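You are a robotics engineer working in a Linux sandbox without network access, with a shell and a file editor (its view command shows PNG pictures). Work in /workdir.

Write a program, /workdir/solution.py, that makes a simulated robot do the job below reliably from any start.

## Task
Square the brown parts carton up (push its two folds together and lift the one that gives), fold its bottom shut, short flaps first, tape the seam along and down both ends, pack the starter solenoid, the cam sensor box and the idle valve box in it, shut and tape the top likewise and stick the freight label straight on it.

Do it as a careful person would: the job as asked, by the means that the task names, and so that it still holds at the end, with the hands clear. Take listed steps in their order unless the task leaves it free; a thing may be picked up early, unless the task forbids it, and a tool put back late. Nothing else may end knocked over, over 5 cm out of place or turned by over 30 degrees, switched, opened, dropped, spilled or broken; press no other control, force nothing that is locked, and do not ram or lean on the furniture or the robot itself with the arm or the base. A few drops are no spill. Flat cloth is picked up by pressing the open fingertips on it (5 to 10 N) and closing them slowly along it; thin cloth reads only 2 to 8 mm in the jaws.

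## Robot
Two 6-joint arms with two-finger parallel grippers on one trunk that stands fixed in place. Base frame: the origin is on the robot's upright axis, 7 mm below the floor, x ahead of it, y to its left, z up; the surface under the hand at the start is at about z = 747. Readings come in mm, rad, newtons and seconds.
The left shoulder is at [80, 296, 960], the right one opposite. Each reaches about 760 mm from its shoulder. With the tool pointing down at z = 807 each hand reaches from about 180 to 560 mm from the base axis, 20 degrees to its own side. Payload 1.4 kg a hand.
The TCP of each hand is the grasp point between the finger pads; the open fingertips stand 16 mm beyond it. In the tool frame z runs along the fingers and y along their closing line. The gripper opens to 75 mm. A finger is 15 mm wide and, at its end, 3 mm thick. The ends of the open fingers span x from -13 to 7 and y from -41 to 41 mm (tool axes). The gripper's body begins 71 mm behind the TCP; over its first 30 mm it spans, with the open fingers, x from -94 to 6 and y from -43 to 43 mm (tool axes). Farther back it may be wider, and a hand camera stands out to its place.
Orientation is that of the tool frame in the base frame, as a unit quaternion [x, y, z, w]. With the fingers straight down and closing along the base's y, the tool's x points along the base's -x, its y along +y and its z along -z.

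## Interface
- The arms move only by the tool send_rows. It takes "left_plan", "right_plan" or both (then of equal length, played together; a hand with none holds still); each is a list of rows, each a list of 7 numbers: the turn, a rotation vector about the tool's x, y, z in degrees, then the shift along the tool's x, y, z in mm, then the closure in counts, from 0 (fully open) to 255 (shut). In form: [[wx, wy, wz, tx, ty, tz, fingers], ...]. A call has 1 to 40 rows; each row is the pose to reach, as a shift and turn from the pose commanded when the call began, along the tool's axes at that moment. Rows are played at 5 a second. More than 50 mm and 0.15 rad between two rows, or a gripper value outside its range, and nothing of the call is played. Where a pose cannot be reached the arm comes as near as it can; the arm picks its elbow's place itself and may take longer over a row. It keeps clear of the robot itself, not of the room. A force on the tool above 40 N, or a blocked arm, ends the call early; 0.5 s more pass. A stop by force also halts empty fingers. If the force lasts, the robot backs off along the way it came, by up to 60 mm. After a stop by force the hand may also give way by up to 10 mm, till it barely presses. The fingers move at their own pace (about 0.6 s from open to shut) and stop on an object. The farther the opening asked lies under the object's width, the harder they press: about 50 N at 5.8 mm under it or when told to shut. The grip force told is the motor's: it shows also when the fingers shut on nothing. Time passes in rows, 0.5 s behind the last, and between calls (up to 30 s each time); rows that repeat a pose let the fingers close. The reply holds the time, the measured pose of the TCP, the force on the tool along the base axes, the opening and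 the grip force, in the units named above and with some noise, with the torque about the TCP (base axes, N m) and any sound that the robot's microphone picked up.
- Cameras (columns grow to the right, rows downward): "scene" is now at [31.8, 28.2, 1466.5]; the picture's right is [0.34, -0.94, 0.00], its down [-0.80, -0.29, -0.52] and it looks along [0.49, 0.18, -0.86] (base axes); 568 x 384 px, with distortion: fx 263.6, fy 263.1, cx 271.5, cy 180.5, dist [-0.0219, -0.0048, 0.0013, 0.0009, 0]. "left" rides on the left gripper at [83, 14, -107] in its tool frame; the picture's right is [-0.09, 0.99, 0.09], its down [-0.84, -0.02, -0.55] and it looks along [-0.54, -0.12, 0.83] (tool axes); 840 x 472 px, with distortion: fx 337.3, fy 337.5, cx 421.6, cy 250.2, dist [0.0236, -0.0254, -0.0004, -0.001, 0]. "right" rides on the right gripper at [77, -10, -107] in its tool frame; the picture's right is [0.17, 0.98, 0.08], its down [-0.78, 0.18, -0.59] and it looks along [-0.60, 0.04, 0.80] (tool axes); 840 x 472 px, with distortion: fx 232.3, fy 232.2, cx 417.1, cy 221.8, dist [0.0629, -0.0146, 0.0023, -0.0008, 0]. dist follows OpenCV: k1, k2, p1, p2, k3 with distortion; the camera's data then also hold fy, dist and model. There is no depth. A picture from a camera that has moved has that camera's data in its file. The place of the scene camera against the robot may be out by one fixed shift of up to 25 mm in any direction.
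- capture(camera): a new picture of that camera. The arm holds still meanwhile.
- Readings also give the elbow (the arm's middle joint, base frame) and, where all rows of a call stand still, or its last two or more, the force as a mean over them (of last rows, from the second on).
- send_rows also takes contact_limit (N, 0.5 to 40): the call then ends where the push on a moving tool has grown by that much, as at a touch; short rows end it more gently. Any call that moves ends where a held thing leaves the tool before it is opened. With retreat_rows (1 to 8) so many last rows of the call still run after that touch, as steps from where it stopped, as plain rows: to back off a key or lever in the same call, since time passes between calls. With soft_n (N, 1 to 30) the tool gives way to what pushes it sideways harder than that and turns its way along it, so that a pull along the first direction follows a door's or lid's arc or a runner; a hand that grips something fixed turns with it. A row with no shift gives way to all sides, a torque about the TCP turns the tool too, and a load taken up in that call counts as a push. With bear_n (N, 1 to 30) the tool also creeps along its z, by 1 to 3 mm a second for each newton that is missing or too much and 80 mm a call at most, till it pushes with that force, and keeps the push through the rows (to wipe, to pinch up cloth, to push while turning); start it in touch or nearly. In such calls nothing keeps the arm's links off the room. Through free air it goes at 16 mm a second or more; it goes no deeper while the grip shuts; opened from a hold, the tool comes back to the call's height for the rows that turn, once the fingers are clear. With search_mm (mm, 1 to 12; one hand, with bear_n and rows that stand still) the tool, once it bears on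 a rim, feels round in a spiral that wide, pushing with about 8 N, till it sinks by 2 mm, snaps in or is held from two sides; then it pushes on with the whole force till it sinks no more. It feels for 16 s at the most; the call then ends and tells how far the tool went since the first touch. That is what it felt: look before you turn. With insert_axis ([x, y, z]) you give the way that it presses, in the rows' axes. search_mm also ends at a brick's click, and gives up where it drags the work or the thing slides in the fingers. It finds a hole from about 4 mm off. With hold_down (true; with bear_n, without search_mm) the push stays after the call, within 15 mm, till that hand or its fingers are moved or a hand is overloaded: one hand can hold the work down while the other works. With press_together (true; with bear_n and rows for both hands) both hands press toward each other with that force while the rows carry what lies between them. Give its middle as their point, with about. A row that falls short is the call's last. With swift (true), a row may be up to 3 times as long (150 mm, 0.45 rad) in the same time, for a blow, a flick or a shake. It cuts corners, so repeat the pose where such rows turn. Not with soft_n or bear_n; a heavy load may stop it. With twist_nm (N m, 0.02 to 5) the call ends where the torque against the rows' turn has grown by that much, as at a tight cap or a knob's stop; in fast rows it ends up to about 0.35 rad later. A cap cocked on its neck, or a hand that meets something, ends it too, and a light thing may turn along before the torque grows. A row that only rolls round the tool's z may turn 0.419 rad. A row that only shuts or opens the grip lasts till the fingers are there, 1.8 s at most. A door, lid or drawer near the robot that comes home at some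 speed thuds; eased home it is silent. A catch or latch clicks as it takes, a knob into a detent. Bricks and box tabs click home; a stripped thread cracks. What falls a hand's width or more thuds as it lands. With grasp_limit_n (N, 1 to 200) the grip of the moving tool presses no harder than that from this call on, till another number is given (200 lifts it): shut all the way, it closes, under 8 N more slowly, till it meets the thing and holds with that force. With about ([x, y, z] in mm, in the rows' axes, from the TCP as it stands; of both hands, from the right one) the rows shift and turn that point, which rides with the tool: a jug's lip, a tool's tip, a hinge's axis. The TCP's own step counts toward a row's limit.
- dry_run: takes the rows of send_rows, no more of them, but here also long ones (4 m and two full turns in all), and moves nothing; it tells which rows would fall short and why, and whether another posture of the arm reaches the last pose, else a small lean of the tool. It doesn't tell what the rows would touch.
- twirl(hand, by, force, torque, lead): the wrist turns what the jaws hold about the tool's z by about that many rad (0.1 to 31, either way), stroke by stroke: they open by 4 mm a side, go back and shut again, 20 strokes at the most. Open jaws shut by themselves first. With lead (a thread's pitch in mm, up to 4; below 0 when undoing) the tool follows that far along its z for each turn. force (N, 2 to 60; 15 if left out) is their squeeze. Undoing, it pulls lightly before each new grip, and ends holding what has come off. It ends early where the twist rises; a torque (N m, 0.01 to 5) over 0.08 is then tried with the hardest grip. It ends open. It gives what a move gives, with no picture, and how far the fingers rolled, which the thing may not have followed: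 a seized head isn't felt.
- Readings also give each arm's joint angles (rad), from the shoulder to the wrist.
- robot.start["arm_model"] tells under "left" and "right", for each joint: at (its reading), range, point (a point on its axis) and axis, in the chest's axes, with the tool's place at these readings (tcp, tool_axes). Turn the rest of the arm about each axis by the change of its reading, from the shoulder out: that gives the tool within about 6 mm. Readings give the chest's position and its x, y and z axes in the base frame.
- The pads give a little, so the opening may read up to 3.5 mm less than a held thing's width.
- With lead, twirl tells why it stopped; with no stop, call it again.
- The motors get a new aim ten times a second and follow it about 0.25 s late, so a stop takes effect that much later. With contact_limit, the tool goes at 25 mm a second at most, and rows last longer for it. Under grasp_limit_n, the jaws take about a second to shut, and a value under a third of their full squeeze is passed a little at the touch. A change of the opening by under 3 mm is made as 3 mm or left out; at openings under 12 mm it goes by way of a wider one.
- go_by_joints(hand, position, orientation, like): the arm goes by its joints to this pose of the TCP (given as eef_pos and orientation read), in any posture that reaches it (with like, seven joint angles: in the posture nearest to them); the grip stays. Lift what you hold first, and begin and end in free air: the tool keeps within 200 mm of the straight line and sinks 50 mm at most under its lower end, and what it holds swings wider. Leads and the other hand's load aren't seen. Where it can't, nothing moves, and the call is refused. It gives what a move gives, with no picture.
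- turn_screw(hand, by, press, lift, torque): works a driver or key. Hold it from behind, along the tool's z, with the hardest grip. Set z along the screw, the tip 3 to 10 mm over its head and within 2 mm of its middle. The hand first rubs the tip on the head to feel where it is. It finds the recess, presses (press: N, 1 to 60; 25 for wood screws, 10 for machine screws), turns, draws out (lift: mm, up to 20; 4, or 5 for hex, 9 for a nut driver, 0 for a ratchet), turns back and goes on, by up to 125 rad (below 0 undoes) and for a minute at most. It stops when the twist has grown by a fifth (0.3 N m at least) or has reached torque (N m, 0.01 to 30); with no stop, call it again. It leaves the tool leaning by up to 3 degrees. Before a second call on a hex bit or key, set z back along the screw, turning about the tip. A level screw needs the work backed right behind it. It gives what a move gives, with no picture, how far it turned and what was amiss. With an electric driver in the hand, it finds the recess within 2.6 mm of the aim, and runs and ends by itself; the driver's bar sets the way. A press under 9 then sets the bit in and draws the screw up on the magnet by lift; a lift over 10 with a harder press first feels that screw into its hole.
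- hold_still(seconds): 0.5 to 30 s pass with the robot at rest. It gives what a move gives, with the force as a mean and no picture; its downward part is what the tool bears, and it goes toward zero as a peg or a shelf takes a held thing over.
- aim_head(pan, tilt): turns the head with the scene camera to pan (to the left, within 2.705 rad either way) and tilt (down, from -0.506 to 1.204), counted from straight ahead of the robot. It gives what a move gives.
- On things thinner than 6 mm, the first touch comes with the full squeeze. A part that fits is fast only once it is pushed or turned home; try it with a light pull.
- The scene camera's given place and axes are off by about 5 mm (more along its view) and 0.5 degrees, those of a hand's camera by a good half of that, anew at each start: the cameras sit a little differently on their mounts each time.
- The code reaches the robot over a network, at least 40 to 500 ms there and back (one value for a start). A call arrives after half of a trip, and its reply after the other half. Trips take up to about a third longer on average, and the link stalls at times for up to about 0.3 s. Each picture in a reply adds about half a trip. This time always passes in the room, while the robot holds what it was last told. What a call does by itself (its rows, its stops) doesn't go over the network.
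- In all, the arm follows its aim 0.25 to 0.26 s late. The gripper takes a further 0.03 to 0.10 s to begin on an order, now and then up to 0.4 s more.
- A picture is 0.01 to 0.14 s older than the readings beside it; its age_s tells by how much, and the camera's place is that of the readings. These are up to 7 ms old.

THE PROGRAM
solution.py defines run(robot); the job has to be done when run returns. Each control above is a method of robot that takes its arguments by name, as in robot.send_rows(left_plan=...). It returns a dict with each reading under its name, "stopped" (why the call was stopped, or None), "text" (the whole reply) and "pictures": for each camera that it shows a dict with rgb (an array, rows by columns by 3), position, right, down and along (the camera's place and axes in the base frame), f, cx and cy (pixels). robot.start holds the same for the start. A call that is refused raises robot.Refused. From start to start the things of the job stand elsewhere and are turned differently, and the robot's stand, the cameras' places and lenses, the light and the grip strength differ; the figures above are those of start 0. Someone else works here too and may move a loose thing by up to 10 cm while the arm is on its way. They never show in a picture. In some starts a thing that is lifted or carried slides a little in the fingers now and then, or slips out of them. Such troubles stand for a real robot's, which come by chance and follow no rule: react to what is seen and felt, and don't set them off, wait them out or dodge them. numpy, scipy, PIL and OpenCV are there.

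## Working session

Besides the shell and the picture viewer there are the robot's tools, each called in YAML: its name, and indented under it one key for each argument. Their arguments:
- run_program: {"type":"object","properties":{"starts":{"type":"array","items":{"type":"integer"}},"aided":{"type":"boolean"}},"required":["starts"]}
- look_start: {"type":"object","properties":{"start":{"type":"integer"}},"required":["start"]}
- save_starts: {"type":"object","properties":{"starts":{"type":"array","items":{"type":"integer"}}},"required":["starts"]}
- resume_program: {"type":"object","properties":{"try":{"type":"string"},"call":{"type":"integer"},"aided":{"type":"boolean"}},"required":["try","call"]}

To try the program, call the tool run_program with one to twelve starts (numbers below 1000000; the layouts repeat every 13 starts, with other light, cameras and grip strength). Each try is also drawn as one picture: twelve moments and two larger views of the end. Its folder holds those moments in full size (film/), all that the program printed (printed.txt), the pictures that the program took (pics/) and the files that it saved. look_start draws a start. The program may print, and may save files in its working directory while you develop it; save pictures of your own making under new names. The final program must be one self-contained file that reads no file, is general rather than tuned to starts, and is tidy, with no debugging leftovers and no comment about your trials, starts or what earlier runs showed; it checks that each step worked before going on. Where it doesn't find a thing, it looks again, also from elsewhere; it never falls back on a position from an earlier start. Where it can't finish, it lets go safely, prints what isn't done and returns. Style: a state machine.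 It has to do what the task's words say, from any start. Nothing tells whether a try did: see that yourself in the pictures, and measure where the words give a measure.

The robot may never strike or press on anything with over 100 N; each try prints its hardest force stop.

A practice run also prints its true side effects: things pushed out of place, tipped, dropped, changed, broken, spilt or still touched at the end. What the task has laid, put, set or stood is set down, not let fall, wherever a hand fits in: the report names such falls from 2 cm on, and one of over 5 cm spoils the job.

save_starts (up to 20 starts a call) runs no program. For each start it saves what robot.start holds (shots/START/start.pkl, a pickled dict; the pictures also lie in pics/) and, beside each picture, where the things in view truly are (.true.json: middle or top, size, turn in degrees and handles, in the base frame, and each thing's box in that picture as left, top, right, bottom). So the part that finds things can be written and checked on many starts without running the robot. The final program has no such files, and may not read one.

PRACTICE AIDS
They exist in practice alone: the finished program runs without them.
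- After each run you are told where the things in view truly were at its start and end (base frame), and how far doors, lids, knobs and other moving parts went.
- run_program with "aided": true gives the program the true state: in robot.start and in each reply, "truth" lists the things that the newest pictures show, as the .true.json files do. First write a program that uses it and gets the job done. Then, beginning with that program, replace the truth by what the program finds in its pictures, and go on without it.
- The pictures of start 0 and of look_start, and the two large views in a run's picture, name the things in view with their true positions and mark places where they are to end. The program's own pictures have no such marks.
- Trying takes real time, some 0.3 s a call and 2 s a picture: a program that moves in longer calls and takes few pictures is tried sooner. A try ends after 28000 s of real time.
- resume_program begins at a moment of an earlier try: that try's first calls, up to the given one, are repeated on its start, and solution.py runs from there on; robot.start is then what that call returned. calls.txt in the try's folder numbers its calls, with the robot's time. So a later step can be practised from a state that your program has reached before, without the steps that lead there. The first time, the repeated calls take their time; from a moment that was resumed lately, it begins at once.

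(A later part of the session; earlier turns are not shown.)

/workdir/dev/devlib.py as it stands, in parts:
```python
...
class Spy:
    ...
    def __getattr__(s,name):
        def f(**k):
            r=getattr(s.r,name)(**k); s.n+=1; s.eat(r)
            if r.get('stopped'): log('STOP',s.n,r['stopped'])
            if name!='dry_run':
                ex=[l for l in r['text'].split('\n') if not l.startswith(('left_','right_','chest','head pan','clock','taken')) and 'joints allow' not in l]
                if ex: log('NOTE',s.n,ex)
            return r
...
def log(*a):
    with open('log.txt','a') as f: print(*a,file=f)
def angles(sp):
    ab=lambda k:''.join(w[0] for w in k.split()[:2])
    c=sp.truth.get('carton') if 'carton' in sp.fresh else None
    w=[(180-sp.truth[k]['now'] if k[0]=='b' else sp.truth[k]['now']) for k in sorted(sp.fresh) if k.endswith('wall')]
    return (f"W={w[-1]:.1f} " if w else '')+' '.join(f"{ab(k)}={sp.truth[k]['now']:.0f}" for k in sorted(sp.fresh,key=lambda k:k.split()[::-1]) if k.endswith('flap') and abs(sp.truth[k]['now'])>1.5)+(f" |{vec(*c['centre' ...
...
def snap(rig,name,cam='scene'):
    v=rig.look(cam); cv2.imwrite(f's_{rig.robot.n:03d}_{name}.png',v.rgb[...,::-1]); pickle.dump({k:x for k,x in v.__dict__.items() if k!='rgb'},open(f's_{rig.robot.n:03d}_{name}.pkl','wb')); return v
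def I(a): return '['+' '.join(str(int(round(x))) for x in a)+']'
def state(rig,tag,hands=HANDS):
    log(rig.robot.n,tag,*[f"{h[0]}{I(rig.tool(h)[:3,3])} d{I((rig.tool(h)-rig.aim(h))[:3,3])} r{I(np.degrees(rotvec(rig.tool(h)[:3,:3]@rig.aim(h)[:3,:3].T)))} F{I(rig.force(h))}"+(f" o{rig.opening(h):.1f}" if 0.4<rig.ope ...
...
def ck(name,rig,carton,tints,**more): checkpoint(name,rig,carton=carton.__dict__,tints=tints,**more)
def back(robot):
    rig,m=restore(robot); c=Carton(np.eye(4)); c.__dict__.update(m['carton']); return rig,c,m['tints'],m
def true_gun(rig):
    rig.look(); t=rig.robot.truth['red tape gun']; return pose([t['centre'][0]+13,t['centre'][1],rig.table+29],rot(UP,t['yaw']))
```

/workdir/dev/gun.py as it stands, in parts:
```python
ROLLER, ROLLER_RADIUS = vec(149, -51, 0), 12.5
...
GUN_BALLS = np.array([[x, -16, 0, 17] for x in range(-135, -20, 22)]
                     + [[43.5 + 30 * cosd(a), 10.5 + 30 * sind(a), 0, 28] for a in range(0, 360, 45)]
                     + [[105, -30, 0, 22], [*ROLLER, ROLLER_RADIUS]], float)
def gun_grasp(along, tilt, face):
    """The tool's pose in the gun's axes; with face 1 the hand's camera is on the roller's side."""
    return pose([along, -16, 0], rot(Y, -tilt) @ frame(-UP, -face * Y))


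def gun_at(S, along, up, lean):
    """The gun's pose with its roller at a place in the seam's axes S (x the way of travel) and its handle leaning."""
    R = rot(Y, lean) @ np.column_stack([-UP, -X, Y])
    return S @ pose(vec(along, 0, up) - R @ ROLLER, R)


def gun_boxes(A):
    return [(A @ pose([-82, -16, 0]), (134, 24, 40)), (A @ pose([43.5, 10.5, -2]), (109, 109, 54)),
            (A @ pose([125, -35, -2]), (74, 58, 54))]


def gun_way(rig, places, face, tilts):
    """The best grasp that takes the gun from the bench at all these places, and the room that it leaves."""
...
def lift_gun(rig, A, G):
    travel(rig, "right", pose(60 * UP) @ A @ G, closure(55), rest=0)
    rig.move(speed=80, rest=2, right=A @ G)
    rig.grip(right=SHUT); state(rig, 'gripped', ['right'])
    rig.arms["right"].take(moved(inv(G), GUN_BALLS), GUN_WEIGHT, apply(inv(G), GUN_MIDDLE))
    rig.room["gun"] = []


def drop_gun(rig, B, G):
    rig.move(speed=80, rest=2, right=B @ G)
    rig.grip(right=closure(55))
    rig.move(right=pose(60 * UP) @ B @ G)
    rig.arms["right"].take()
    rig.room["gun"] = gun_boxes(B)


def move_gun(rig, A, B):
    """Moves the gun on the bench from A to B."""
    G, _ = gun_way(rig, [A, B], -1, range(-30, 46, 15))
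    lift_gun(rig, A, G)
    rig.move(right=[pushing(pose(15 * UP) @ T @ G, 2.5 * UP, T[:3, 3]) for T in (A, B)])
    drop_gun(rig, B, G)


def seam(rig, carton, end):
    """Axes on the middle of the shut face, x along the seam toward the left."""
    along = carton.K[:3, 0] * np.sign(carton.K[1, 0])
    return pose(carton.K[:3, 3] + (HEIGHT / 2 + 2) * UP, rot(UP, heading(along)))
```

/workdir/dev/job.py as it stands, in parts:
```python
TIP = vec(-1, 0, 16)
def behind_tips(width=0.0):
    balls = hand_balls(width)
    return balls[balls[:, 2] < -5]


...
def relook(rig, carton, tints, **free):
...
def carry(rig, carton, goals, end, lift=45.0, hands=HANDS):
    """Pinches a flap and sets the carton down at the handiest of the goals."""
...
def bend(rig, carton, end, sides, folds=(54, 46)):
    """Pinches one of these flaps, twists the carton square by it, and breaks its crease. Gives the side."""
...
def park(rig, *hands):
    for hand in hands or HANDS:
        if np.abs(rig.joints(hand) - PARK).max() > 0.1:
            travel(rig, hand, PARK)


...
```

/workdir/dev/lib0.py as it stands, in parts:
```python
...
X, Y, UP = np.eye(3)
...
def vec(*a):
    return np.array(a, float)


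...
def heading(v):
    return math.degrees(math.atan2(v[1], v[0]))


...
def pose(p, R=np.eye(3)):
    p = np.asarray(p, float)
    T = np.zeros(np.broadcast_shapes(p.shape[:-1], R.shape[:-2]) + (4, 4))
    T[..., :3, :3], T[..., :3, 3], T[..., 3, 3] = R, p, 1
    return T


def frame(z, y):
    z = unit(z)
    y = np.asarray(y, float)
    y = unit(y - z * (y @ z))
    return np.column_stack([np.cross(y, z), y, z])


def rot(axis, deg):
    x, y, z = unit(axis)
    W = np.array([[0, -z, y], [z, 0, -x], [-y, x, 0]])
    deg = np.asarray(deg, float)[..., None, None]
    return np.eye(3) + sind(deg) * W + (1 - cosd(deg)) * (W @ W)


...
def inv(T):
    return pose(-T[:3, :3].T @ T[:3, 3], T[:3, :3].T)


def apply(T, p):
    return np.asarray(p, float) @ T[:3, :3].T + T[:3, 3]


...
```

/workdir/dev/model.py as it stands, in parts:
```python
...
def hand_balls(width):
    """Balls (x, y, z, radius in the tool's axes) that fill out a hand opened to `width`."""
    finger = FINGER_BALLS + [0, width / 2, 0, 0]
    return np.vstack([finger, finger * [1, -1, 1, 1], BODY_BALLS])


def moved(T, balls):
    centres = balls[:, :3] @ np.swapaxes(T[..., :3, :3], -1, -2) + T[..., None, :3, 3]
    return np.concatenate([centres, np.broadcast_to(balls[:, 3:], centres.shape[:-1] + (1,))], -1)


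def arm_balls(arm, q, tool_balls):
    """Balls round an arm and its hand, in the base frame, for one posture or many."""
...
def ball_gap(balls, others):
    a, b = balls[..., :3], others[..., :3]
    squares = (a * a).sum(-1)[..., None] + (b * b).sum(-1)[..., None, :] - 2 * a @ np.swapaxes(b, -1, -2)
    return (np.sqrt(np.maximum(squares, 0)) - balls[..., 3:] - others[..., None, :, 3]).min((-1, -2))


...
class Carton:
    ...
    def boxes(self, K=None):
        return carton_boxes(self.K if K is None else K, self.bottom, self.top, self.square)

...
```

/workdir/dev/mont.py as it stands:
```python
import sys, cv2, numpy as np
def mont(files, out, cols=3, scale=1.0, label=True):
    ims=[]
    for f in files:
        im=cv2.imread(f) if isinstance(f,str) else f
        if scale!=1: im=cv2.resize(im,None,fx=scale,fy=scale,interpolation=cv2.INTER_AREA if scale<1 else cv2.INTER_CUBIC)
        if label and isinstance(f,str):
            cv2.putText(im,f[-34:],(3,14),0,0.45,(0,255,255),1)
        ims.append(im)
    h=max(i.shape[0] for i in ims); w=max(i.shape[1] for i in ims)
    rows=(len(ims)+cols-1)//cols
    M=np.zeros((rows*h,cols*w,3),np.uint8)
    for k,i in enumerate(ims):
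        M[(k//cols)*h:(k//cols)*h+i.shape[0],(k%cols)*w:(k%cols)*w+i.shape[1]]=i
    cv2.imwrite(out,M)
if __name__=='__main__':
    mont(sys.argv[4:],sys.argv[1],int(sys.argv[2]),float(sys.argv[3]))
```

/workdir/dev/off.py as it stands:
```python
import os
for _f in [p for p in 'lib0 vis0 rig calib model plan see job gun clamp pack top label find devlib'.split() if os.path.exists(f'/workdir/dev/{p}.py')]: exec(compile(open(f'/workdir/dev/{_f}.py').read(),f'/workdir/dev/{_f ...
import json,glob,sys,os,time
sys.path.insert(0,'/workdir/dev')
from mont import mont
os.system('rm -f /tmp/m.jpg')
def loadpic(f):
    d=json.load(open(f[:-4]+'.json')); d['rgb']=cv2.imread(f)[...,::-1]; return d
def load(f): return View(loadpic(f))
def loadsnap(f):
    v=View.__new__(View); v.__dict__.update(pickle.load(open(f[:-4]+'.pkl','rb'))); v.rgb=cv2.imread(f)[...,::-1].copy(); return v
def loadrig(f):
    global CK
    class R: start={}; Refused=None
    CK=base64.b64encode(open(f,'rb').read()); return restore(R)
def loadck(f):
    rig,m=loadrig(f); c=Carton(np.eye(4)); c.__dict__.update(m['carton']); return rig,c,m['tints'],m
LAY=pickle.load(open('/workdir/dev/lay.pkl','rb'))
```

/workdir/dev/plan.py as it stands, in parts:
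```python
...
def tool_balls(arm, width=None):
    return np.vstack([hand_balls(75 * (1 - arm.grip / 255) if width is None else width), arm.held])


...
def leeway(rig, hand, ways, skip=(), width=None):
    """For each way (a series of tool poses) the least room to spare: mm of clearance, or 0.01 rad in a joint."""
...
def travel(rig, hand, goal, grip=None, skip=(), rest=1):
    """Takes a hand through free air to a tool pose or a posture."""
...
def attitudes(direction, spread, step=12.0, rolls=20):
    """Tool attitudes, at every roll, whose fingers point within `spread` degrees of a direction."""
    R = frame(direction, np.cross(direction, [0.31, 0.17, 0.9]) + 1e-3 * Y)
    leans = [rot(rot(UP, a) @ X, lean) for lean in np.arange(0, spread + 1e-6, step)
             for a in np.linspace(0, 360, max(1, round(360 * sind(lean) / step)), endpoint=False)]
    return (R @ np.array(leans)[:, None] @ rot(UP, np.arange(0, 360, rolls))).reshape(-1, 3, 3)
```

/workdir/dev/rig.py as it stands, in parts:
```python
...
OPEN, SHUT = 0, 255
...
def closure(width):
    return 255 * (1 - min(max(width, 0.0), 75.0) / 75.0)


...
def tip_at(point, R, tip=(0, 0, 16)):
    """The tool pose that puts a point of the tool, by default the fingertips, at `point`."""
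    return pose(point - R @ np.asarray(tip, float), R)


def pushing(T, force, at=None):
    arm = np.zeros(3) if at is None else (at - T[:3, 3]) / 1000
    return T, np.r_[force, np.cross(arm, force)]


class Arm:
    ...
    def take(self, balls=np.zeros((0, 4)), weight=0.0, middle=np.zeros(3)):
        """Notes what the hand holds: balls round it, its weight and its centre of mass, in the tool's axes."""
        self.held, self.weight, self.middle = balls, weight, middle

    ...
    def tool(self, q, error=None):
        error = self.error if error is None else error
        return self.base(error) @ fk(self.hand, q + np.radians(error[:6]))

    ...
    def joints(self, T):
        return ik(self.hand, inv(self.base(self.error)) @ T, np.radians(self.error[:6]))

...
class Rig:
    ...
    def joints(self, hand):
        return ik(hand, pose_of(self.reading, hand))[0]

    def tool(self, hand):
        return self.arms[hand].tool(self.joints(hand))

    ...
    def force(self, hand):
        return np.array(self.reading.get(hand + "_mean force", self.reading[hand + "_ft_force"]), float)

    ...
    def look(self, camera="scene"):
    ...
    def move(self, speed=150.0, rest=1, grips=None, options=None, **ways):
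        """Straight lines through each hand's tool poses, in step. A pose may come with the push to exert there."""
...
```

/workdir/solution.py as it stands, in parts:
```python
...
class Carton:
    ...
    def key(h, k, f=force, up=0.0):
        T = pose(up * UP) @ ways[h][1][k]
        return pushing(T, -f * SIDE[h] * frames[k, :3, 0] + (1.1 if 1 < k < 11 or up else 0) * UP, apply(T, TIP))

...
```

```bash
cd /workdir; cat dev/see.py dev/calib.py; ls runs | tail -8; ls shots
```

```text
CORNERS = np.array([[x, y, z] for x in (-0.5, 0.5) for y in (-0.5, 0.5) for z in (-0.5, 0.5)])
EDGE_POINTS = np.array([[a + s * (b - a), a + (s + 0.02) * (b - a)] for i, a in enumerate(CORNERS) for b in CORNERS[:i]
                        if np.abs(a - b).sum() == 1 for s in np.linspace(0.06, 0.92, 9)])


def chroma(rgb):
    """Colour without brightness: the logarithms of red over green and of green over blue."""
    logs = np.log(np.asarray(rgb, np.float32) + 6)
    return logs[..., :2] - logs[..., 1:]


def likeness(view, colour, ground):
    """A map that is 1 where the picture has that chroma and falls to 0 at the chroma of the ground."""
    d = chroma(cv2.GaussianBlur(view.rgb.astype(np.float32), (0, 0), 0.7)) - ground
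    axis = (colour - ground) / np.sum((colour - ground) ** 2)
    along, aside = d @ axis, d @ vec(-axis[1], axis[0])
    return (np.clip(along, 0, 1) * np.clip(2 - 2.5 * np.abs(aside), 0, 1)).astype(np.float32)


def silhouette(view, hulls, scale=1):
    mask = np.zeros((scale * view.h, scale * view.w), np.uint8)
    for points in hulls:
        px = view.project(points.reshape(-1, 3))
        px = px[px[:, 0] > -9e3]
        if len(px) > 2:
            cv2.fillConvexPoly(mask, cv2.convexHull(np.round(scale * (px + 0.5) - 0.5).astype(np.int32)), 1)
    return mask


def pick(image, px, border=0):
    px = px.astype(np.float32)
    return cv2.remap(image, px[..., 0], px[..., 1], cv2.INTER_LINEAR, borderValue=border)


def box_edges(boxes):
    return [apply(T, EDGE_POINTS * size) for T, size in boxes]


def outline_matches(view, likely, solids, reach):
    """For the edge points on the solids' outline: their numbers, normals and the nearest step in the map."""
    px = view.project(np.concatenate(solids))
    run = px[:, 1] - px[:, 0]
    length = np.linalg.norm(run, axis=1)
    px, normal = px[:, 0], run[:, ::-1] * [1, -1] / (length[:, None] + 1e-9)
    sides = pick(silhouette(view, solids, 3).astype(np.float32),
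                 3 * (px[:, None] + normal[:, None] * [[-0.7], [0.7]] + 0.5) - 0.5, np.nan)
    normal *= np.sign(sides[:, :1] - sides[:, 1:])
    on = np.flatnonzero((np.abs(sides[:, 0] - sides[:, 1]) > 0.9) & (length > 0.08))
    if not len(on):
        return on, normal[on], px[on], 0
    steps = np.arange(-reach - 3, reach + 3.1, 0.25)
    profile = pick(likely, px[on, None] + normal[on, None] * steps[:, None], np.nan)
    seen = ~np.isnan(profile).any(1)
    taps = np.linspace(-3, 3, 25)
    taps = -taps * np.exp(-taps ** 2 / 3)
    fall = np.lib.stride_tricks.sliding_window_view(np.nan_to_num(profile), 25, 1) @ taps / taps[:12].sum()
    best = np.argmax(fall * (1 - 0.3 * (steps[12:-12] / reach) ** 2), 1)
    good = seen & (fall.max(1) > 0.25) & (best > 0) & (best < fall.shape[1] - 1)
    return on[good], normal[on[good]], (px[on] + normal[on] * steps[12:-12][best, None])[good], int(seen.sum())


def fit_outline(maps, shape, x, spread, reaches=(12, 7, 4, 2.5)):
    """Fits shape(x), a list of convex solids, to maps of (view, likeness). Also gives the share of it that fits."""
    prior, share = np.array(x, float), 0.0
    for reach in reaches:
        found = [outline_matches(view, likely, shape(x), reach) for view, likely in maps]

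        def residuals(x):
            points = np.concatenate(shape(x))[:, 0]
            return np.concatenate([((view.project(points[on]) - target) * normal).sum(1)
                                   for (view, _), (on, normal, target, _) in zip(maps, found)])

        if sum(len(f[0]) for f in found) < 8:
            return prior, 0.0
        x = refine(residuals, x, spread, 4, prior, reach / 4)
        share = np.sum(np.abs(residuals(x)) < 1.2) / sum(f[3] for f in found)
    return x, share


def best_rectangle(score, grid, size, yaws, rim):
    """The place and yaw at which a rectangle is fullest of `score` against a rim round it."""
    step = grid[0, 0, 0] - grid[1, 0, 0]
    n = int((math.hypot(*size) / 2 + 1.5 * rim) / step)
    offsets = -step * np.dstack([*np.mgrid[-n:n + 1, -n:n + 1], np.zeros((2 * n + 1, 2 * n + 1))])
    best = (-1e9,)
    for yaw in yaws:
        out = (np.abs(offsets @ rot(UP, yaw))[..., :2] - np.asarray(size) / 2).max(-1)
        inner, outer = out < 0, (out >= 0) & (out < rim)
        fit = cv2.filter2D(score, -1, inner / inner.sum() - outer / outer.sum(), borderType=cv2.BORDER_CONSTANT)
        _, value, _, (col, row) = cv2.minMaxLoc(fit)
        best = max(best, (value, *grid[row, col, :2], yaw))
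    return best[0], vec(*best[1:])


def find_flat_carton(view, table):
    """The flat carton's place (x, y, yaw of its front wall), how well it fits, and the chroma of card and bench."""
    grid = level_grid(190, 740, -560, 260, table + 6, 4.0)
    colours = chroma(cv2.GaussianBlur(view.sample(grid), (0, 0), 1))
    tint = colours.sum(-1)
    _, (x, y, yaw) = best_rectangle(np.clip(tint - np.percentile(tint, 20), 0, 0.5), grid,
                                    (LENGTH + WIDTH, HEIGHT + 2 * FLAP), range(-150, -30, 3), 20)
    out = (np.abs((grid - vec(x, y, 0)) @ rot(UP, yaw))[..., :2] - [(LENGTH + WIDTH) / 2, HEIGHT / 2 + FLAP]).max(-1)
    card, bench = np.median(colours[out < -15], 0), np.median(colours[(out > 10) & (out < 60)], 0)
    start = vec(x - WIDTH / 2 * cosd(yaw), y - WIDTH / 2 * sind(yaw), yaw)
    place, share = fit_outline([(view, likeness(view, card, bench))],
                               lambda p: box_edges(carton_boxes(lying(table, *p, 2), square=2)), start, (20, 20, 5))
    return place, share, card, bench


def hidden_by_arms(rig, view):
    """The pixels that the arms may cover."""
    mask, eye = np.zeros((view.h, view.w), np.uint8), view.T[:3, 3]
    ring = np.column_stack([cosd(np.arange(0, 360, 30)), sind(np.arange(0, 360, 30)), np.zeros(12)])
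    for hand, arm in rig.arms.items():
        balls = [b for b in arm_balls(arm, rig.joints(hand), tool_balls(arm)) if np.linalg.norm(b[:3] - eye) > b[3] + 45]
        mask |= silhouette(view, [b[:3] + (b[3] + 9) * ring @ frame(b[:3] - eye, view.T[:3, 1]).T for b in balls])
    return mask > 0


def card_map(rig, view, tints):
    return view, np.where(hidden_by_arms(rig, view), np.nan, likeness(view, *tints)).astype(np.float32)


def fit_carton(maps, carton, loose=25.0, square=0.0, bottom=0.0, top=0.0):
    """The carton where the maps show it on the bench; the numbers say how far each of its measures may be off."""
    spread = np.r_[loose, loose, loose / 3, square, np.broadcast_to(bottom, 4), np.broadcast_to(top, 4)]
    free = spread > 0

    def changed(x):
        d = np.zeros(12)
        d[free] = x
        return Carton(carton.shifted(*d[:3]), carton.square + d[3], carton.bottom + d[4:8], carton.top + d[8:])

    x, share = fit_outline(maps, lambda x: box_edges(changed(x).boxes()), np.zeros(free.sum()), spread[free])
    return changed(x), share
SURVEY = np.array([[-0.4, 0.0, 1.7, 1.3, 1.3, -1.2], [0.6, 0.3, 1.9, 0.8, 2.3, -1.6], [0.5, 0.2, 1.8, 0.9, 1.4, -1.0],
                   [0.3, 0.5, 1.1, 1.2, 1.4, -0.9], [0.1, 0.1, 1.9, 0.5, 1.7, 0.0], [0.3, 0.65, 1.1, 1.4, 2.0, 1.1],
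                   [0.0, 0.85, 1.1, 1.4, 0.9, 1.2], [0.5, -0.3, 2.1, 0.8, 1.8, 1.6], [-0.4, 0.5, 1.75, 0.6, 0.9, 1.6],
                   [-0.4, 0.35, 1.95, 1.0, 0.8, 1.0]])
ARM_SPREAD = np.r_[2, 2, 2, 4, 3, 5, 10, 10, 6, 0.7, 0.7, 0.2, 3, 3, 3, 0.4, 0.4, 0.4]
SCENE_SPREAD = np.r_[14, 14, 14, 0.6, 0.6, 0.6, 12]


def level_grid(x0, x1, y0, y1, z, step):
    """Points of a level plane, laid out like a map seen from the robot."""
    x, y = np.meshgrid(np.arange(x1, x0, -step), np.arange(y1, y0, -step), indexing="ij")
    return np.dstack([x, y, np.full(x.shape, z)]).astype(float)


def bench_texture(view, grid):
    grey = np.log(cv2.cvtColor(view.rgb, cv2.COLOR_RGB2GRAY).astype(np.float32) + 10)
    top = view.sample(grid, np.dstack([grey, np.ones_like(grey)]))
    band = cv2.GaussianBlur(top[..., 0], (0, 0), 1.0) - cv2.GaussianBlur(top[..., 0], (0, 0), 5.0)
    return np.clip(band, -0.1, 0.1), cv2.erode((top[..., 1] > 0.99).astype(np.uint8), np.ones((9, 9))) > 0


def patch_matches(view, texture, bare, grid, reach, least):
    """Where patches of the bench, as a hand camera sees them, lie in the scene camera's map."""
    half, step = 12, grid[0, 0, 0] - grid[1, 0, 0]
    seen, valid = bench_texture(view, grid)
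    padded = cv2.copyMakeBorder(texture, reach, reach, reach, reach, cv2.BORDER_CONSTANT)
    pairs = []
    for i in range(half, grid.shape[0] - half, half):
        for j in range(half, grid.shape[1] - half, half):
            if unit(grid[i, j] - view.T[:3, 3])[2] > -0.4 or not valid[i - half:i + half, j - half:j + half].all():
                continue
            m = cv2.matchTemplate(padded[i - half:i + half + 2 * reach, j - half:j + half + 2 * reach],
                                  seen[i - half:i + half, j - half:j + half], cv2.TM_CCOEFF_NORMED)
            _, best, _, (b, a) = cv2.minMaxLoc(m)
            row, col = i + a - reach, j + b - reach
            if best < least or not (0 < a < 2 * reach and 0 < b < 2 * reach):
                continue
            if 0 <= row < bare.shape[0] and 0 <= col < bare.shape[1] and bare[row, col]:
                da = 0.5 * (m[a - 1, b] - m[a + 1, b]) / (m[a - 1, b] - 2 * best + m[a + 1, b] - 1e-9)
                db = 0.5 * (m[a, b - 1] - m[a, b + 1]) / (m[a, b - 1] - 2 * best + m[a, b + 1] - 1e-9)
                pairs.append((grid[row, col] - step * vec(da, db, 0), grid[i, j]))
    return np.array(pairs).reshape(-1, 2, 3)


def register(view, texture, bare, grid):
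    """Places a hand camera on the bench's pattern; gives the matched bench points and their pixels."""
    for reach, least, tolerance in ((35, 0.5, 5.0), (6, 0.65, 2.0), (3, 0.7, 1.3)):
        pairs = patch_matches(view, texture, bare, grid, reach, least)
        if len(pairs) < 15:
            return None
        _, good = cv2.findHomography(pairs[:, 1, :2], pairs[:, 0, :2], cv2.RANSAC, tolerance, maxIters=5000)
        if good is None or good.sum() < 15:
            return None
        pairs = pairs[good.ravel() > 0]
        points, pixels, T = pairs[:, 0], view.project(pairs[:, 1]), view.T
        x = refine(lambda x: (view.project(points, T @ small_pose(x)) - pixels).ravel(),
                   np.zeros(6), [30, 30, 30, 8, 8, 8])
        view.T = T @ small_pose(x)
    keep = np.linspace(0, len(points) - 1, min(len(points), 60)).astype(int)
    return (points[keep], pixels[keep]) if len(points) >= 25 else None


def calibrate(rig):
    """Fits both arms, the scene camera and the bench's height to one another. Gives each arm's misfits in pixels."""
    scene = rig.raw_view("scene")
    grid = level_grid(160, 860, -700, 560, rig.table, 2.0)
    texture, bare = bench_texture(scene, grid)
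    tint = np.log(cv2.GaussianBlur(scene.sample(grid), (0, 0), 3).astype(np.float32) + 8)
    tint = tint[..., 0] - tint[..., 2]
    bare &= cv2.erode((np.abs(tint - np.median(tint[bare])) < 0.25).astype(np.uint8), np.ones((17, 17))) > 0
    shots = []
    for hand, arm in rig.arms.items():
        for q in SURVEY:
            rig.swing(rest=4, **{hand: q})
            view = rig.raw_view(hand)
            joints = ik(hand, view.T @ inv(arm.mount))[0]
            found = register(view, texture, bare, grid)
            if found:
                shots.append((hand, joints, view, found[0] - scene.T[:3, 3], found[1]))
        rig.swing(rest=0, **{hand: PARK})

    def misfits(x):
        eye, turn = scene.T[:3, 3] + x[:3], small_pose(x)[:3, :3]
        for hand, joints, view, rays, pixels in shots:
            rays = rays @ turn.T
            points = eye + rays * ((rig.table + x[6] - eye[2]) / rays[:, 2:])
            error = x[7:25] if hand == "left" else x[25:]
            yield (view.project(points, rig.arms[hand].camera(joints, error)) - pixels).ravel()

    if not shots:
        return {h: [] for h in HANDS}
    x = refine(lambda x: 0.4 * np.concatenate(list(misfits(x))), np.zeros(43),
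               np.r_[SCENE_SPREAD, ARM_SPREAD, ARM_SPREAD], rounds=10, soft=0.4)
    left = [float(np.sqrt(np.mean(m ** 2))) for m in misfits(x)]
    rig.scene_error, rig.table = x[:6], rig.table + x[6]
    rig.arms["left"].error, rig.arms["right"].error = x[7:25], x[25:]
    return {h: [m for m, shot in zip(left, shots) if shot[0] == h] for h in HANDS}
041_start8
042_start8
043_start8
044_start8
045_start8
046_start8
047_start8
048_start8
0
1
10
11
12
2
3
4
5
6
7
8
9
```

View /workdir/start0/pics/000_scene.png

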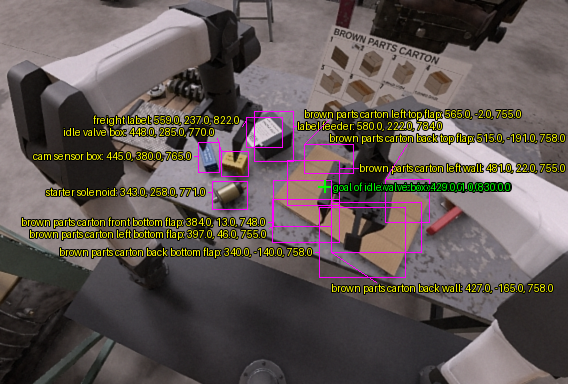

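```bash
cd /workdir; grep -h -E "seen|bend|carry" runs/034*/log.txt runs/035*/log.txt runs/036*/log.txt | cut -c1-170; cat dev/e25.py
```

```text
seen [412 -110 865] 92 moved [-14 2 0] 88 [88 0 0 0] [0 0 0 0] 0.86  |[ 479 -109  864] y92 t90
bend right 2 54 25 [ 0.5 -0.  -0.9]
seen [408 -104 865] 94 moved [-4 6 0] 88 [88 0 26 0] [0 0 0 0] 0.84  |[ 475 -100  864] y94 t90
seen [402 -112 865] 100 moved [-6 -9 0] 87 [88 0 88 0] [0 0 0 0] 0.81  |[ 469 -101  864] y100 t90
carry left 46 100 [85 82 116] [-0.6  0.  -0.8]
seen [472 -131 865] 100 moved [2 -1 0] 87 [88 0 88 0] [0 0 0 0] 0.82  |[ 538 -119  864] y100 t90
bend left 3 70 23 [ 0.2 -1.  -0.2]
seen [471 -133 865] 101 moved [-1 -2 0] 88 [88 0 88 35] [0 0 0 0] 0.76  |[ 539 -120  864] y100 t90
bend left 1 70 21 [ 0.2 -1.  -0.2]
seen [475 -131 865] 102 moved [4 1 0] 88 [88 34 88 33] [0 0 0 0] 0.74  |[ 542 -116  864] y101 t90
bend left 3 75 6 [ 0.3 -0.9 -0.1]
seen [475 -130 865] 104 moved [0 1 0] 88 [88 34 88 39] [0 0 0 0] 0.77  |[ 541 -113  864] y102 t90
bend left 1 75 3 [ 0.1 -1.  -0.1]
seen [477 -131 865] 105 moved [2 -1 0] 88 [88 36 88 38] [0 0 0 0] 0.75  |[ 544 -113  864] y104 t90
def main(robot):
    rig,c,tints,m=back(robot); c.square=90.
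    clamp(rig,c,[upright(rig,x,y,w) for x,y,w in ((380,-110,60),(400,-110,70),(440,-110,80))]); relook(rig,c,tints); ck('up',rig,c,tints,**{k:m[k] for k in 'ABG'})
```

```bash
cd /workdir; cat > /tmp/s1.py <<'E'
exec(open('/workdir/dev/off.py').read())
rig,c,tints,m=loadck('runs/043_start8/ck_taped.pkl'); 
FIRST=[(-165,-55,15),(-129,-55,15),(-129,0,25),(-120,24,33),(-92,13,35),(-45,13,35)]
LAST=[(90,13,42),(108,13,48),(127,8,52),(129,-20,55),(129,-55,55),(160,-50,55)]
rig.room={k:v for k,v in rig.room.items() if k in('bench','robot')}
R2=attitudes(-UP,62,15,30)
L,Rr=rig.arms['left'],rig.arms['right']
res=[]
for tilt in (8,23):
  G=gun_grasp(-32,tilt,1); Rr.take(moved(inv(G),GUN_BALLS))
  for yaw in (130,140,150,160,170):
   best=[]
   for x in (430,460,490,520):
    for y in (-80,-120,-160,-200):
      S=pose([x,y,rig.table+183],rot(UP,yaw))
      W=np.array([gun_at(S,*k)@G for k in FIRST+LAST]); r=leeway(rig,'right',W[None],('arm',),22)[0]
      if r<3: continue
      q=Rr.joints(W)[0]; B=arm_balls(Rr,q,tool_balls(Rr,22)); B1=B[:6].reshape(-1,4); B2=B[6:].reshape(-1,4)
      H=np.array([S@tip_at(vec(s,0,z),rot(Y,52)@frame(-UP,-Y),TIP) for s,z in((45,85),(45,0),(100,15))])
      h1=min(leeway(rig,'left',H[None],('arm',),50)[0],ball_gap(arm_balls(L,L.joints(H[1])[0],hand_balls(50)),B1))
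      if h1<3: continue
      P=[(a,b,0) for a in (-50,-20,10) for b in (-55,-35)]
      H=np.concatenate([tip_at(apply(S,p),R2,TIP) for p in P]); q,mg=L.joints(H); ok=np.flatnonzero(mg>0.05)
      if not len(ok): continue
      s=np.minimum(100*mg[ok],ball_gap(arm_balls(L,q[ok],hand_balls(0)),B2))
      s=np.minimum(s,4*(moved(H[ok],behind_tips())@vec(0,0,1,-1)-S[2,3]).min(1)+12)
      k=ok[np.argmax(s)]
      best.append((round(min(r,h1,s.max())),x,y,round(r),round(h1),round(s.max()),P[k//len(R2)][:2]))
   print(tilt,yaw,sorted(best)[::-1][:3])
E
time python3 /tmp/s1.py
```

```text
8 130 [(8, 460, -200, 25, 11, 8, (10, -55)), (7, 460, -160, 12, 12, 7, (10, -55)), (-6, 460, -120, 6, 12, -6, (10, -55))]
8 140 [(11, 490, -80, 15, 11, 16, (10, -55)), (10, 490, -120, 21, 10, 22, (10, -35)), (9, 520, -160, 37, 9, 13, (-20, -55))]
8 150 [(8, 520, -80, 42, 8, 27, (-20, -55)), (7, 520, -120, 29, 7, 27, (-20, -55)), (7, 490, -80, 25, 7, 37, (10, -55))]
8 160 [(5, 520, -80, 23, 5, 35, (-20, -55)), (4, 520, -120, 12, 4, 27, (-20, -55)), (4, 490, -80, 18, 4, 46, (10, -55))]
8 170 []
23 130 [(4, 460, -160, 5, 4, 7, (10, -55)), (-13, 490, -200, 33, 4, -13, (10, -55)), (-20, 490, -160, 20, 5, -20, (10, -35))]
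23 140 [(3, 520, -80, 14, 4, 3, (10, -35))]
23 150 []
23 160 []
23 170 []
real	0m3.188s
user	0m2.345s
sys	0m0.977s
```

```bash
cd /workdir; python3 - <<'E'
s=open('dev/gun.py').read()
s=s.replace("""    rig.move(right=[pushing(pose(15 * UP) @ T @ G, 2.5 * UP, T[:3, 3]) for T in (A, B)])""","""    rig.move(right=[pose(15 * UP) @ T @ G for T in (A, B)])""")
s+='''

# Keys of a taping stroke: the roller's place along and over the seam, the handle's lean, the push along and up.
FIRST_END = ((-165, -55, 15, 0, 0), (-129, -55, 15, 0, 0), (-129, -55, 15, 4, 0), (-129, -25, 20, 4, 1),
             (-129, 0, 25, 3, 1), (-127, 12, 30, 1, 1), (-120, 24, 33, 1, 1), (-98, 22, 35, 1, 0),
             (-95, 13, 35, 1, -8), (-60, 13, 35, 1, -10))
ALONG_SEAM = ((-10, 13, 35, 1, -10), (90, 13, 42, 1, -10))
LAST_END = ((108, 13, 48, 1, -6), (118, 13, 50, 1, -2), (127, 8, 52, 0, -1), (129, -10, 55, -4, -1),
            (129, -58, 55, -4, -1), (129, -58, 55, 0, 0), (165, -45, 55, 0, 0))


def gun_keys(S, G, keys):
    places = [gun_at(S, *key[:3]) for key in keys]
    return [pushing(A @ G, S[:3, :3] @ vec(key[3], 0, key[4]), apply(A, ROLLER)) for A, key in zip(places, keys)]


def flap_hold(S, along, up, force):
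    """The left hand astride the seam, its fingers' sloped edges on both long flaps."""
    T = S @ tip_at(vec(along, 0, up), rot(Y, 52) @ frame(-UP, -Y), TIP)
    return pushing(T, -force * UP, apply(T, TIP))


def steadying(rig, S, G):
    """Where the left fingertips best hold the carton down while the last end is taped, and the room that leaves."""
    left, right = rig.arms["left"], rig.arms["right"]
    stroke = np.array([T for T, _ in gun_keys(S, G, ALONG_SEAM[-1:] + LAST_END)])
    swept = arm_balls(right, right.joints(stroke)[0], np.vstack([hand_balls(22), moved(inv(G), GUN_BALLS)]))
    R = attitudes(-UP, 62, 15, 30)
    tools = np.concatenate([tip_at(apply(S, [a, b, 0]), R, TIP) for a in (-20, 10) for b in (-50, -30)])
    q, margin = left.joints(tools)
    spare = np.minimum(100 * margin, 4 * (moved(tools, behind_tips()) @ vec(0, 0, 1, -1) - S[2, 3]).min(1) + 12)
    good = spare > 0
    spare[good] = np.minimum(spare[good], ball_gap(arm_balls(left, q[good], hand_balls(0)), swept.reshape(-1, 4)))
    best = np.argmax(np.minimum(spare, 22) - 0.2 * np.linalg.norm(moved(tools, np.r_[TIP, 0][None])[:, 0, :3] - S[:3, 3], axis=1))
    return tools[best], spare[best]
'''
open('dev/gun.py','w').write(s)
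E
cat > dev/e28.py <<'E'
def main(robot):
    rig,c,tints,m=back(robot); del rig.room['leaflet']
    h=carry(rig,c,[pose([495,-110,c.K[2,3]],rot(UP,145))],1,lift=25); park(rig); relook(rig,c,tints)
    for s in (3,1):
        bend(rig,c,1,[s],(78,70,62)); relook(rig,c,tints,bottom=(0,5,0,5))
    A=true_gun(rig); del rig.room['red tape gun']; rig.room['gun']=gun_boxes(A)
    B=pose(A[:3,3]+[-30,-20,0],rot(UP,48))
    move_gun(rig,A,B); park(rig); B2=true_gun(rig)
    if heading(B2[:3,0])<0: B2=B
    G,_=gun_way(rig,[B2],1,(8,)); lift_gun(rig,B2,G); rig.move(right=pose(80*UP)@B2@G,rest=3); snap(rig,'held','right')
    S=seam(rig,c,1)
    travel(rig,'right',gun_keys(S,G,FIRST_END)[0][0])
    travel(rig,'left',flap_hold(S,45,85,0)[0],OPEN,rest=0)
    for z,w,f in ((45,75,2),(25,64,8),(0,50,16)):
        rig.move(speed=60,rest=2,grips=dict(left=closure(w)),left=flap_hold(S,45,z,f)); rig.look('left'); state(rig,z,['left'])
    c.bottom[:]=90; rig.room['carton']=c.boxes()
    def rep(tag):
        snap(rig,'t'); A=inv(S)@rig.tool('right')@inv(G)
        log(rig.robot.n,tag,I(apply(A,ROLLER)),'F',I(rig.force('right')@S[:3,:3]+4.4*UP),'L',I(apply(inv(S)@rig.tool('left'),TIP)),angles(rig.robot))
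    rig.move(speed=60,right=gun_keys(S,G,FIRST_END)); rep('first')
    rig.move(speed=60,right=gun_keys(S,G,ALONG_SEAM[:1]),left=flap_hold(S,90,3,10))
    rig.move(speed=100,left=[flap_hold(S,100,15,0),flap_hold(S,130,70,0)]); park(rig,'left')
    rig.move(speed=60,right=gun_keys(S,G,ALONG_SEAM[1:])); rep('along')
    T,sp=steadying(rig,S,G); log('steady',sp,I(apply(inv(S)@T,TIP)),T[:3,2])
    travel(rig,'left',pose(35*UP)@T,SHUT); rig.move(speed=80,left=[T,pushing(T,-16*UP,apply(T,TIP))]); rep('steady')
    ck('steady',rig,c,tints,A=A,B=B2,G=G,S=S,T=T)
    for ks in (LAST_END[:3],LAST_END[3:4],LAST_END[4:5],LAST_END[5:]):
        rig.move(speed=60,rest=2,right=gun_keys(S,G,ks),left=[pushing(T,-16*UP-0.5*k[3]*S[:3,0],apply(T,TIP)) for k in ks]); rep(ks[-1])
    rig.move(speed=80,right=gun_keys(S,G,[(180,70,55,0,0)])); rep('cut')
    rig.move(left=[T,pose(35*UP)@T]); park(rig,'left')
    travel(rig,'right',pose(50*UP)@B2@G); drop_gun(rig,B2,G); park(rig); relook(rig,c,tints)
    ck('taped',rig,c,tints,A=A,B=B2,G=G,S=S)
E
./b dev/e28.py runs/034_start8/ck_short.pkl; cat /tmp/fake/log.txt | cut -c1-150 | grep -E "carry|bend|steady"
```

```text
call 149
fake: 6 88 36] [0 0 0 0] 1.0 
gun way (-71, 0) 22.0
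gun way (-32, 8) 22.0
208 first [2 46 -68] F [5 -7 4] L [137 -14 -112] 
213 along [122 42 -56] F [5 -7 4] L [687 -401 71] 
steady 22.228380700941216 [10 -30 0] [ 0.  -0.9 -0.5]
216 steady [122 42 -56] F [5 -7 4] L [48 -50 -109] 
checkpoint steady 216
218 (127, 8, 52, 0, -1) [127 -16 39] F [5 -7 4] L [48 -50 -109] 
220 (129, -10, 55, -4, -1) [99 7 24] F [5 -7 4] L [57 -46 -111] 
222 (129, -58, 55, -4, -1) [99 6 -26] F [5 -7 4] L [57 -46 -111] 
224 (165, -45, 55, 0, 0) [165 -17 -13] F [5 -7 4] L [48 -50 -109] 
226 cut [179 -13 103] F [5 -7 4] L [48 -50 -109] 
seen [495 -110 865] 145 moved [0 0 0] 88 [90 90 90 90] [0 0 0 0] 1.0 
checkpoint taped 235 186.4 s
carry left 46 145 [85 82 116] [-0.8  0.  -0.6]
bend left 3 70 23 [ 0.8 -0.6 -0.2]
bend left 1 70 21 [ 0.8 -0.6 -0.2]
steady 22.228380700941216 [10 -30 0] [ 0.  -0.9 -0.5]
216 steady [122 42 -56] F [5 -7 4] L [48 -50 -109] 
checkpoint steady 216
```

resume_program:
  try: "034_start8"
  call: 149
  aided: true

```text
start 8: the program ran to its end; ended at 483 s after 86 calls; force stops 1, the hardest at 40 N; side effects: none; picture: runs/049_start8/film.png
truly, at the start (base frame, mm): brown parts carton middle [378.0, -123.0, 734.0], turned -96.0 degrees; starter solenoid middle [320.0, 281.0, 756.0], turned 68.0 degrees; brown parts carton inside top [334.0, -118.0, 816.0], turned -96.0 degrees; cam sensor box middle [309.0, 148.0, 752.0], turned 46.0 degrees; idle valve box middle [412.0, 137.0, 757.0], turned 110.0 degrees; freight label middle [549.0, 137.0, 808.0], turned -69.0 degrees; brown parts carton left wall middle [382.0, -88.0, 741.0], turned to 2.0 degrees (shut 90.0, open 0.0); brown parts carton front bottom flap middle [287.0, -113.0, 734.0], turned to 0.0 degrees (shut 90.0,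 open 0.0); brown parts carton left bottom flap middle [295.0, -79.0, 741.0], turned to 0.0 degrees (shut 90.0, open 0.0); brown parts carton back wall middle [362.0, -282.0, 744.0], turned to 178.0 degrees (shut 90.0, open 0.0); brown parts carton front top flap middle [469.0, -132.0, 734.0], turned to 0.0 degrees (shut 90.0, open 0.0); brown parts carton left top flap middle [469.0, -97.0, 741.0], turned to 0.0 degrees (shut 90.0, open 0.0); brown parts carton back bottom flap middle [271.0, -272.0, 744.0], turned to 0.0 degrees (shut 90.0, open 0.0); brown parts carton back top flap middle [453.0, -291.0, 744.0], turned to 0.0 degrees (shut 90.0, open 0.0); label feeder middle [574.0, 146.0, 770.0], turned -69.0 degrees; red tape gun middle [470.0, -464.0, 761.0], turned -20.0 degrees
truly, at the end (base frame, mm): brown parts carton middle [511.0, -101.0, 864.0], turned 133.0 degrees; starter solenoid middle [320.0, 281.0, 756.0], turned 68.0 degrees; brown parts carton inside top [451.0, -156.0, 909.0], turned 133.0 degrees; cam sensor box middle [309.0, 148.0, 752.0], turned 46.0 degrees; idle valve box middle [412.0, 138.0, 757.0], turned 109.0 degrees; freight label middle [550.0, 137.0, 808.0], turned -69.0 degrees; red tape gun middle [518.0, -428.0, 761.0], turned 55.0 degrees; brown parts carton back wall middle [390.0, -211.0, 864.0], turned to 90.1 degrees (shut 90.0, open 0.0)
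truly, parts that move: brown parts carton left wall turns from 90 (shut) to 0 (open) degrees: 2 at the start, 2 to 135 on the way, 89.9 at the end; brown parts carton front bottom flap turns from 90 (shut) to 0 (open) degrees: 0 at the start, 0 to 90.3 on the way, 90.3 at the end; brown parts carton left bottom flap turns from 90 (shut) to 0 (open) degrees: 0 at the start, -6 to 155 on the way, 90.1 at the end; brown parts carton back wall turns from 90 (shut) to 0 (open) degrees: 178 at the start, 45 to 178 on the way, 90.1 at the end; brown parts carton front top flap turns from 90 (shut) to 0 (open) degrees: 0 at the start, 0 to 2.3 on the way, 0.9 at the end; brown parts carton left top flap turns from 90 (shut) to 0 (open) degrees: 0 at the start, 0 to 3.4 on the way, 1.2 at the end; brown parts carton back bottom flap turns from 90 (shut) to 0 (open) degrees: 0 at the start, -2.2 to 90.3 on the way, 90.3 at the end; brown parts carton back top flap turns from 90 (shut) to 0 (open) degrees: 0 at the start, -0.8 to 2.2 on the way, 1.7 at the end
```

```bash
cd /workdir; ./last | cut -c1-190; d=$(ls -d runs/* | tail -1); ./crop 150 40 450 280 1.3 4 $d/s_*_t.png
```

```text
/workdir/runs/049_start8
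carry left 46 145 [85 82 116] [-0.8  0.  -0.6]
152 pinched l[305 -42 981] d[-1 2 0] r[0 0 0] F[0 0 0] o2.6 W=87.6 lb=91 rb=88 |[ 468 -100  864] y100 t90
156 down l[378 -128 983] d[-1 1 1] r[0 0 0] F[0 -1 1] o2.6 W=87.7 lb=85 rb=88 |[531 -45 864] y145 t90
seen [497 -112 865] 145 moved [2 -2 0] 87 [88 0 88 0] [0 0 0 0] 0.78  |[531 -45 864] y145 t90
bend left 3 70 23 [ 0.8 -0.6 -0.2]
163 pinched l[466 8 982] d[-2 0 -1] r[0 0 0] F[0 0 0] o2.6 W=87.6 lb=85 rb=88 |[530 -46 864] y145 t90
165 bent l[428 -42 939] d[-1 1 0] r[1 0 0] F[-1 1 6] o2.6 W=89.8 fb=70 lb=89 rb=88 |[528 -47 864] y145 t90
seen [496 -115 865] 146 moved [-1 -4 0] 88 [88 9 88 38] [0 0 0 0] 0.72  |[528 -49 864] y145 t90
bend left 1 70 21 [ 0.8 -0.6 -0.2]
174 pinched l[373 -118 982] d[-1 0 -1] r[1 0 0] F[0 0 0] o2.6 W=89.6 bb=8 fb=35 lb=86 rb=88 |[526 -47 864] y145 t90
176 bent l[402 -77 936] d[-3 -2 -2] r[0 1 0] F[0 0 6] o2.6 W=89.6 bb=71 fb=34 lb=88 rb=89 |[529 -45 864] y146 t90
seen [499 -111 865] 147 moved [3 4 0] 88 [88 33 88 35] [0 0 0 0] 0.76  |[530 -44 864] y146 t90
gun way (-71, 0) 22.0
186 gripped r[412 -453 766] d[1 1 2] r[0 0 0] F[0 -1 2] o21.8 W=89.5 bb=36 lb=86 rb=88 |[530 -44 864] y146 t90
gun way (-32, 8) 22.0
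195 gripped r[446 -513 764] d[2 -2 0] r[0 0 0] F[0 0 0] o21.8 W=89.5 bb=36 lb=86 |[530 -44 864] y146 t90
201 45 l[453 -81 983] d[2 -2 12] r[-1 -2 0] F[0 -1 3] W=89.8 bb=43 fb=44 lb=87 rb=88 |[529 -44 864] y146 t90
203 25 l[453 -80 959] d[2 0 7] r[0 -1 0] F[0 0 8] o64.4 W=89.9 bb=65 fb=62 lb=88 rb=88 |[528 -44 864] y146 t90
205 0 l[452 -80 930] d[2 -1 4] r[0 -1 0] F[0 0 16] o50.5 W=89.9 bb=90 fb=90 lb=90 rb=90 |[528 -44 864] y146 t90
NOTE 206 ['heard: rip']
NOTE 207 ['heard: snap, rip, rip']
208 first [-54 2 4] F [-1 -1 10] L [42 -1 4] W=89.9 bb=90 fb=90 rb=90 |[529 -44 864] y146 t90
NOTE 209 ['heard: rip']
NOTE 210 ['left hand out of reach, approached as far as the arm can: row 1 (row 1: the arm would meet the other arm; short by 19.0 mm and 0.07 rad)']
NOTE 212 ['heard: rip, rip']
213 along [98 1 6] F [-1 0 10] L [663 -429 89] W=89.9 bb=90 fb=90 rb=90 |[529 -43 864] y146 t90
steady 22.228380700941216 [10 -30 0] [ 0.  -0.9 -0.5]
STOP 214 stopped in row 22 (left hand): the force on the tool passed its limit at 40 N (the readings are from after the stop); the commanded pose is now the measured one
NOTE 214 ['stops so far: 1, the hardest at 40 N', 'stopped in row 22 (left hand): the force on the tool passed its limit at 40 N (the readings are from after the stop); the commanded pose is
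NOTE 215 ['stops so far: 1, the hardest at 40 N']
216 steady [95 0 8] F [0 -1 4] L [49 -53 -111] W=89.9 bb=90 fb=90 rb=90 bt=2 |[516 -94 864] y132 t90
checkpoint steady 216
NOTE 217 ['stops so far: 1, the hardest at 40 N']
218 (127, 8, 52, 0, -1) [110 -27 71] F [0 0 1] L [49 -53 -114] W=89.9 bb=90 fb=90 rb=90 bt=2 |[516 -93 864] y132 t90
NOTE 219 ['stops so far: 1, the hardest at 40 N']
220 (129, -10, 55, -4, -1) [84 -9 61] F [0 0 1] L [57 -50 -115] W=89.9 bb=90 fb=90 rb=90 bt=2 |[512 -94 864] y133 t90
NOTE 221 ['stops so far: 1, the hardest at 40 N']
222 (129, -58, 55, -4, -1) [78 -17 14] F [0 0 1] L [57 -50 -115] W=89.9 bb=90 fb=90 rb=90 bt=2 |[512 -94 864] y133 t90
NOTE 223 ['stops so far: 1, the hardest at 40 N']
224 (165, -45, 55, 0, 0) [140 -37 23] F [0 0 0] L [49 -52 -114] W=89.9 bb=90 fb=90 rb=90 bt=2 |[512 -94 864] y133 t90
NOTE 225 ['heard: snap', 'stops so far: 1, the hardest at 40 N']
226 cut [167 -18 135] F [0 1 0] L [49 -52 -114] W=89.9 bb=90 fb=90 rb=90 bt=2 |[512 -94 864] y133 t90
NOTE 227 ['stops so far: 1, the hardest at 40 N']
NOTE 228 ['stops so far: 1, the hardest at 40 N']
NOTE 229 ['stops so far: 1, the hardest at 40 N']
NOTE 230 ['stops so far: 1, the hardest at 40 N']
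NOTE 231 ['stops so far: 1, the hardest at 40 N']
NOTE 232 ['stops so far: 1, the hardest at 40 N']
NOTE 233 ['stops so far: 1, the hardest at 40 N']
NOTE 234 ['stops so far: 1, the hardest at 40 N']
seen [492 -136 865] 158 moved [-7 -25 0] 88 [90 90 90 90] [0 0 0 0] 0.32 W=89.9  |[ 511 -101  864] y133 t90
checkpoint taped 235
```

View /tmp/m.jpg

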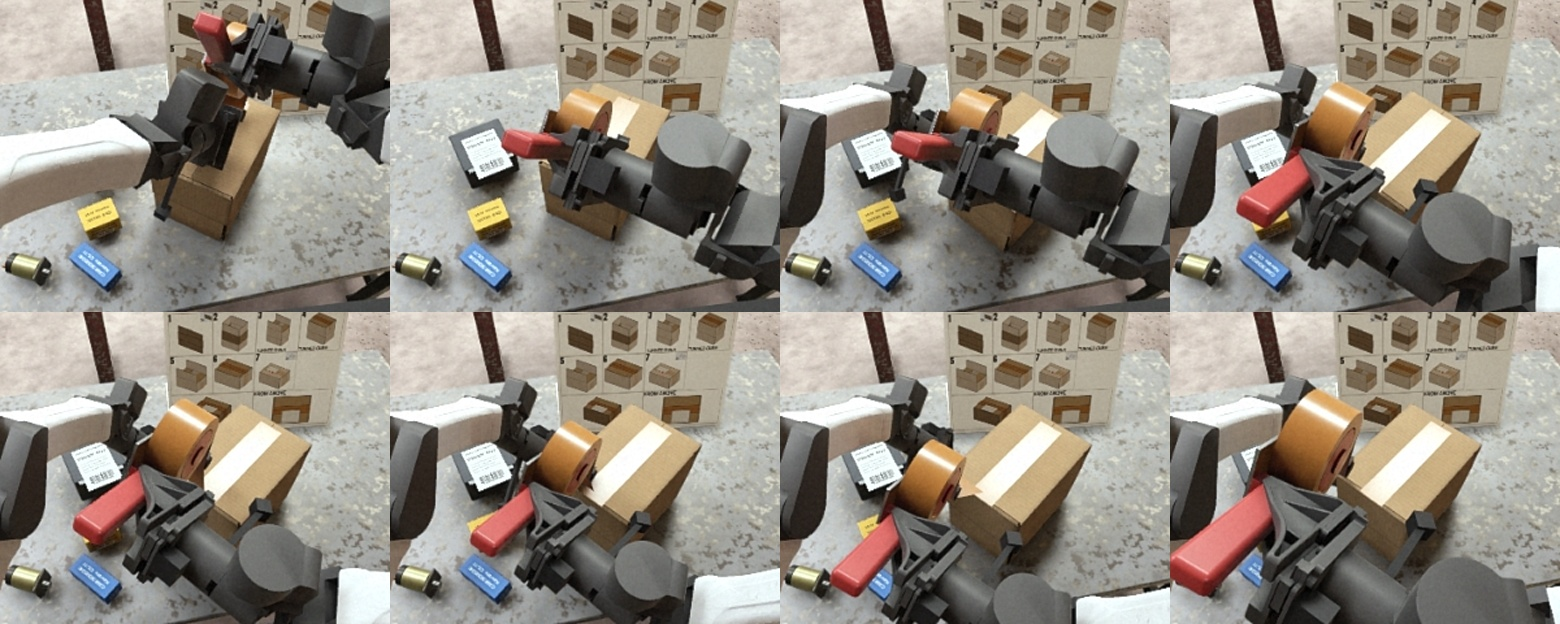

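```bash
cd /workdir; sed -i "s/'clock','taken'))/'clock','taken','stops so far','stopped in'))/" dev/devlib.py; grep -n -E "^ *(20[5-9]|21[0-5])" runs/049_start8/calls.txt | cut -c1-260; grep -h "heard" runs/039*/log.txt runs/040*/log.txt; ls runs/049_start8 runs/049_start8/film | head -50 | tr '\n' ' '
```

```text
205:205 410.2 s capture
206:206 415.2 s send_rows
207:207 419.9 s send_rows
208:208 420.1 s capture
209:209 422.4 s send_rows
210:210 423.3 s send_rows
211:211 428.4 s send_rows
212:212 431.4 s send_rows
213:213 431.6 s capture
214:214 436.7 s send_rows
215:215 441.4 s send_rows
NOTE 234 ['heard: rip']
NOTE 236 ['heard: rip']
NOTE 242 ['heard: rip']
NOTE 245 ['heard: rip, rip']
NOTE 248 ['heard: rip']
NOTE 254 ['heard: rip, rip']
runs/049_start8: calls.txt ck_steady.pkl ck_taped.pkl film film.png log.txt pics printed.txt s_160_c.pkl s_160_c.png s_166_bent.pkl s_166_bent.png s_171_c.pkl s_171_c.png s_177_bent.pkl s_177_bent.png s_182_c.pkl s_182_c.png s_197_held.pkl s_197_held.png s_208_t.pkl s_208_t.png s_213_t.pkl s_213_t.png s_216_t.pkl s_216_t.png s_218_t.pkl s_218_t.png s_220_t.pkl s_220_t.png s_222_t.pkl s_222_t.png s_224_t.pkl s_224_t.png s_226_t.pkl s_226_t.png s_235_c.pkl s_235_c.png solution.py  runs/049_start8/film: 00_0s.png 01_32s.png 02_78s.png 03_102s.png 04_134s.png 05_206s.png 06_262s.png 07_333s.png 
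```

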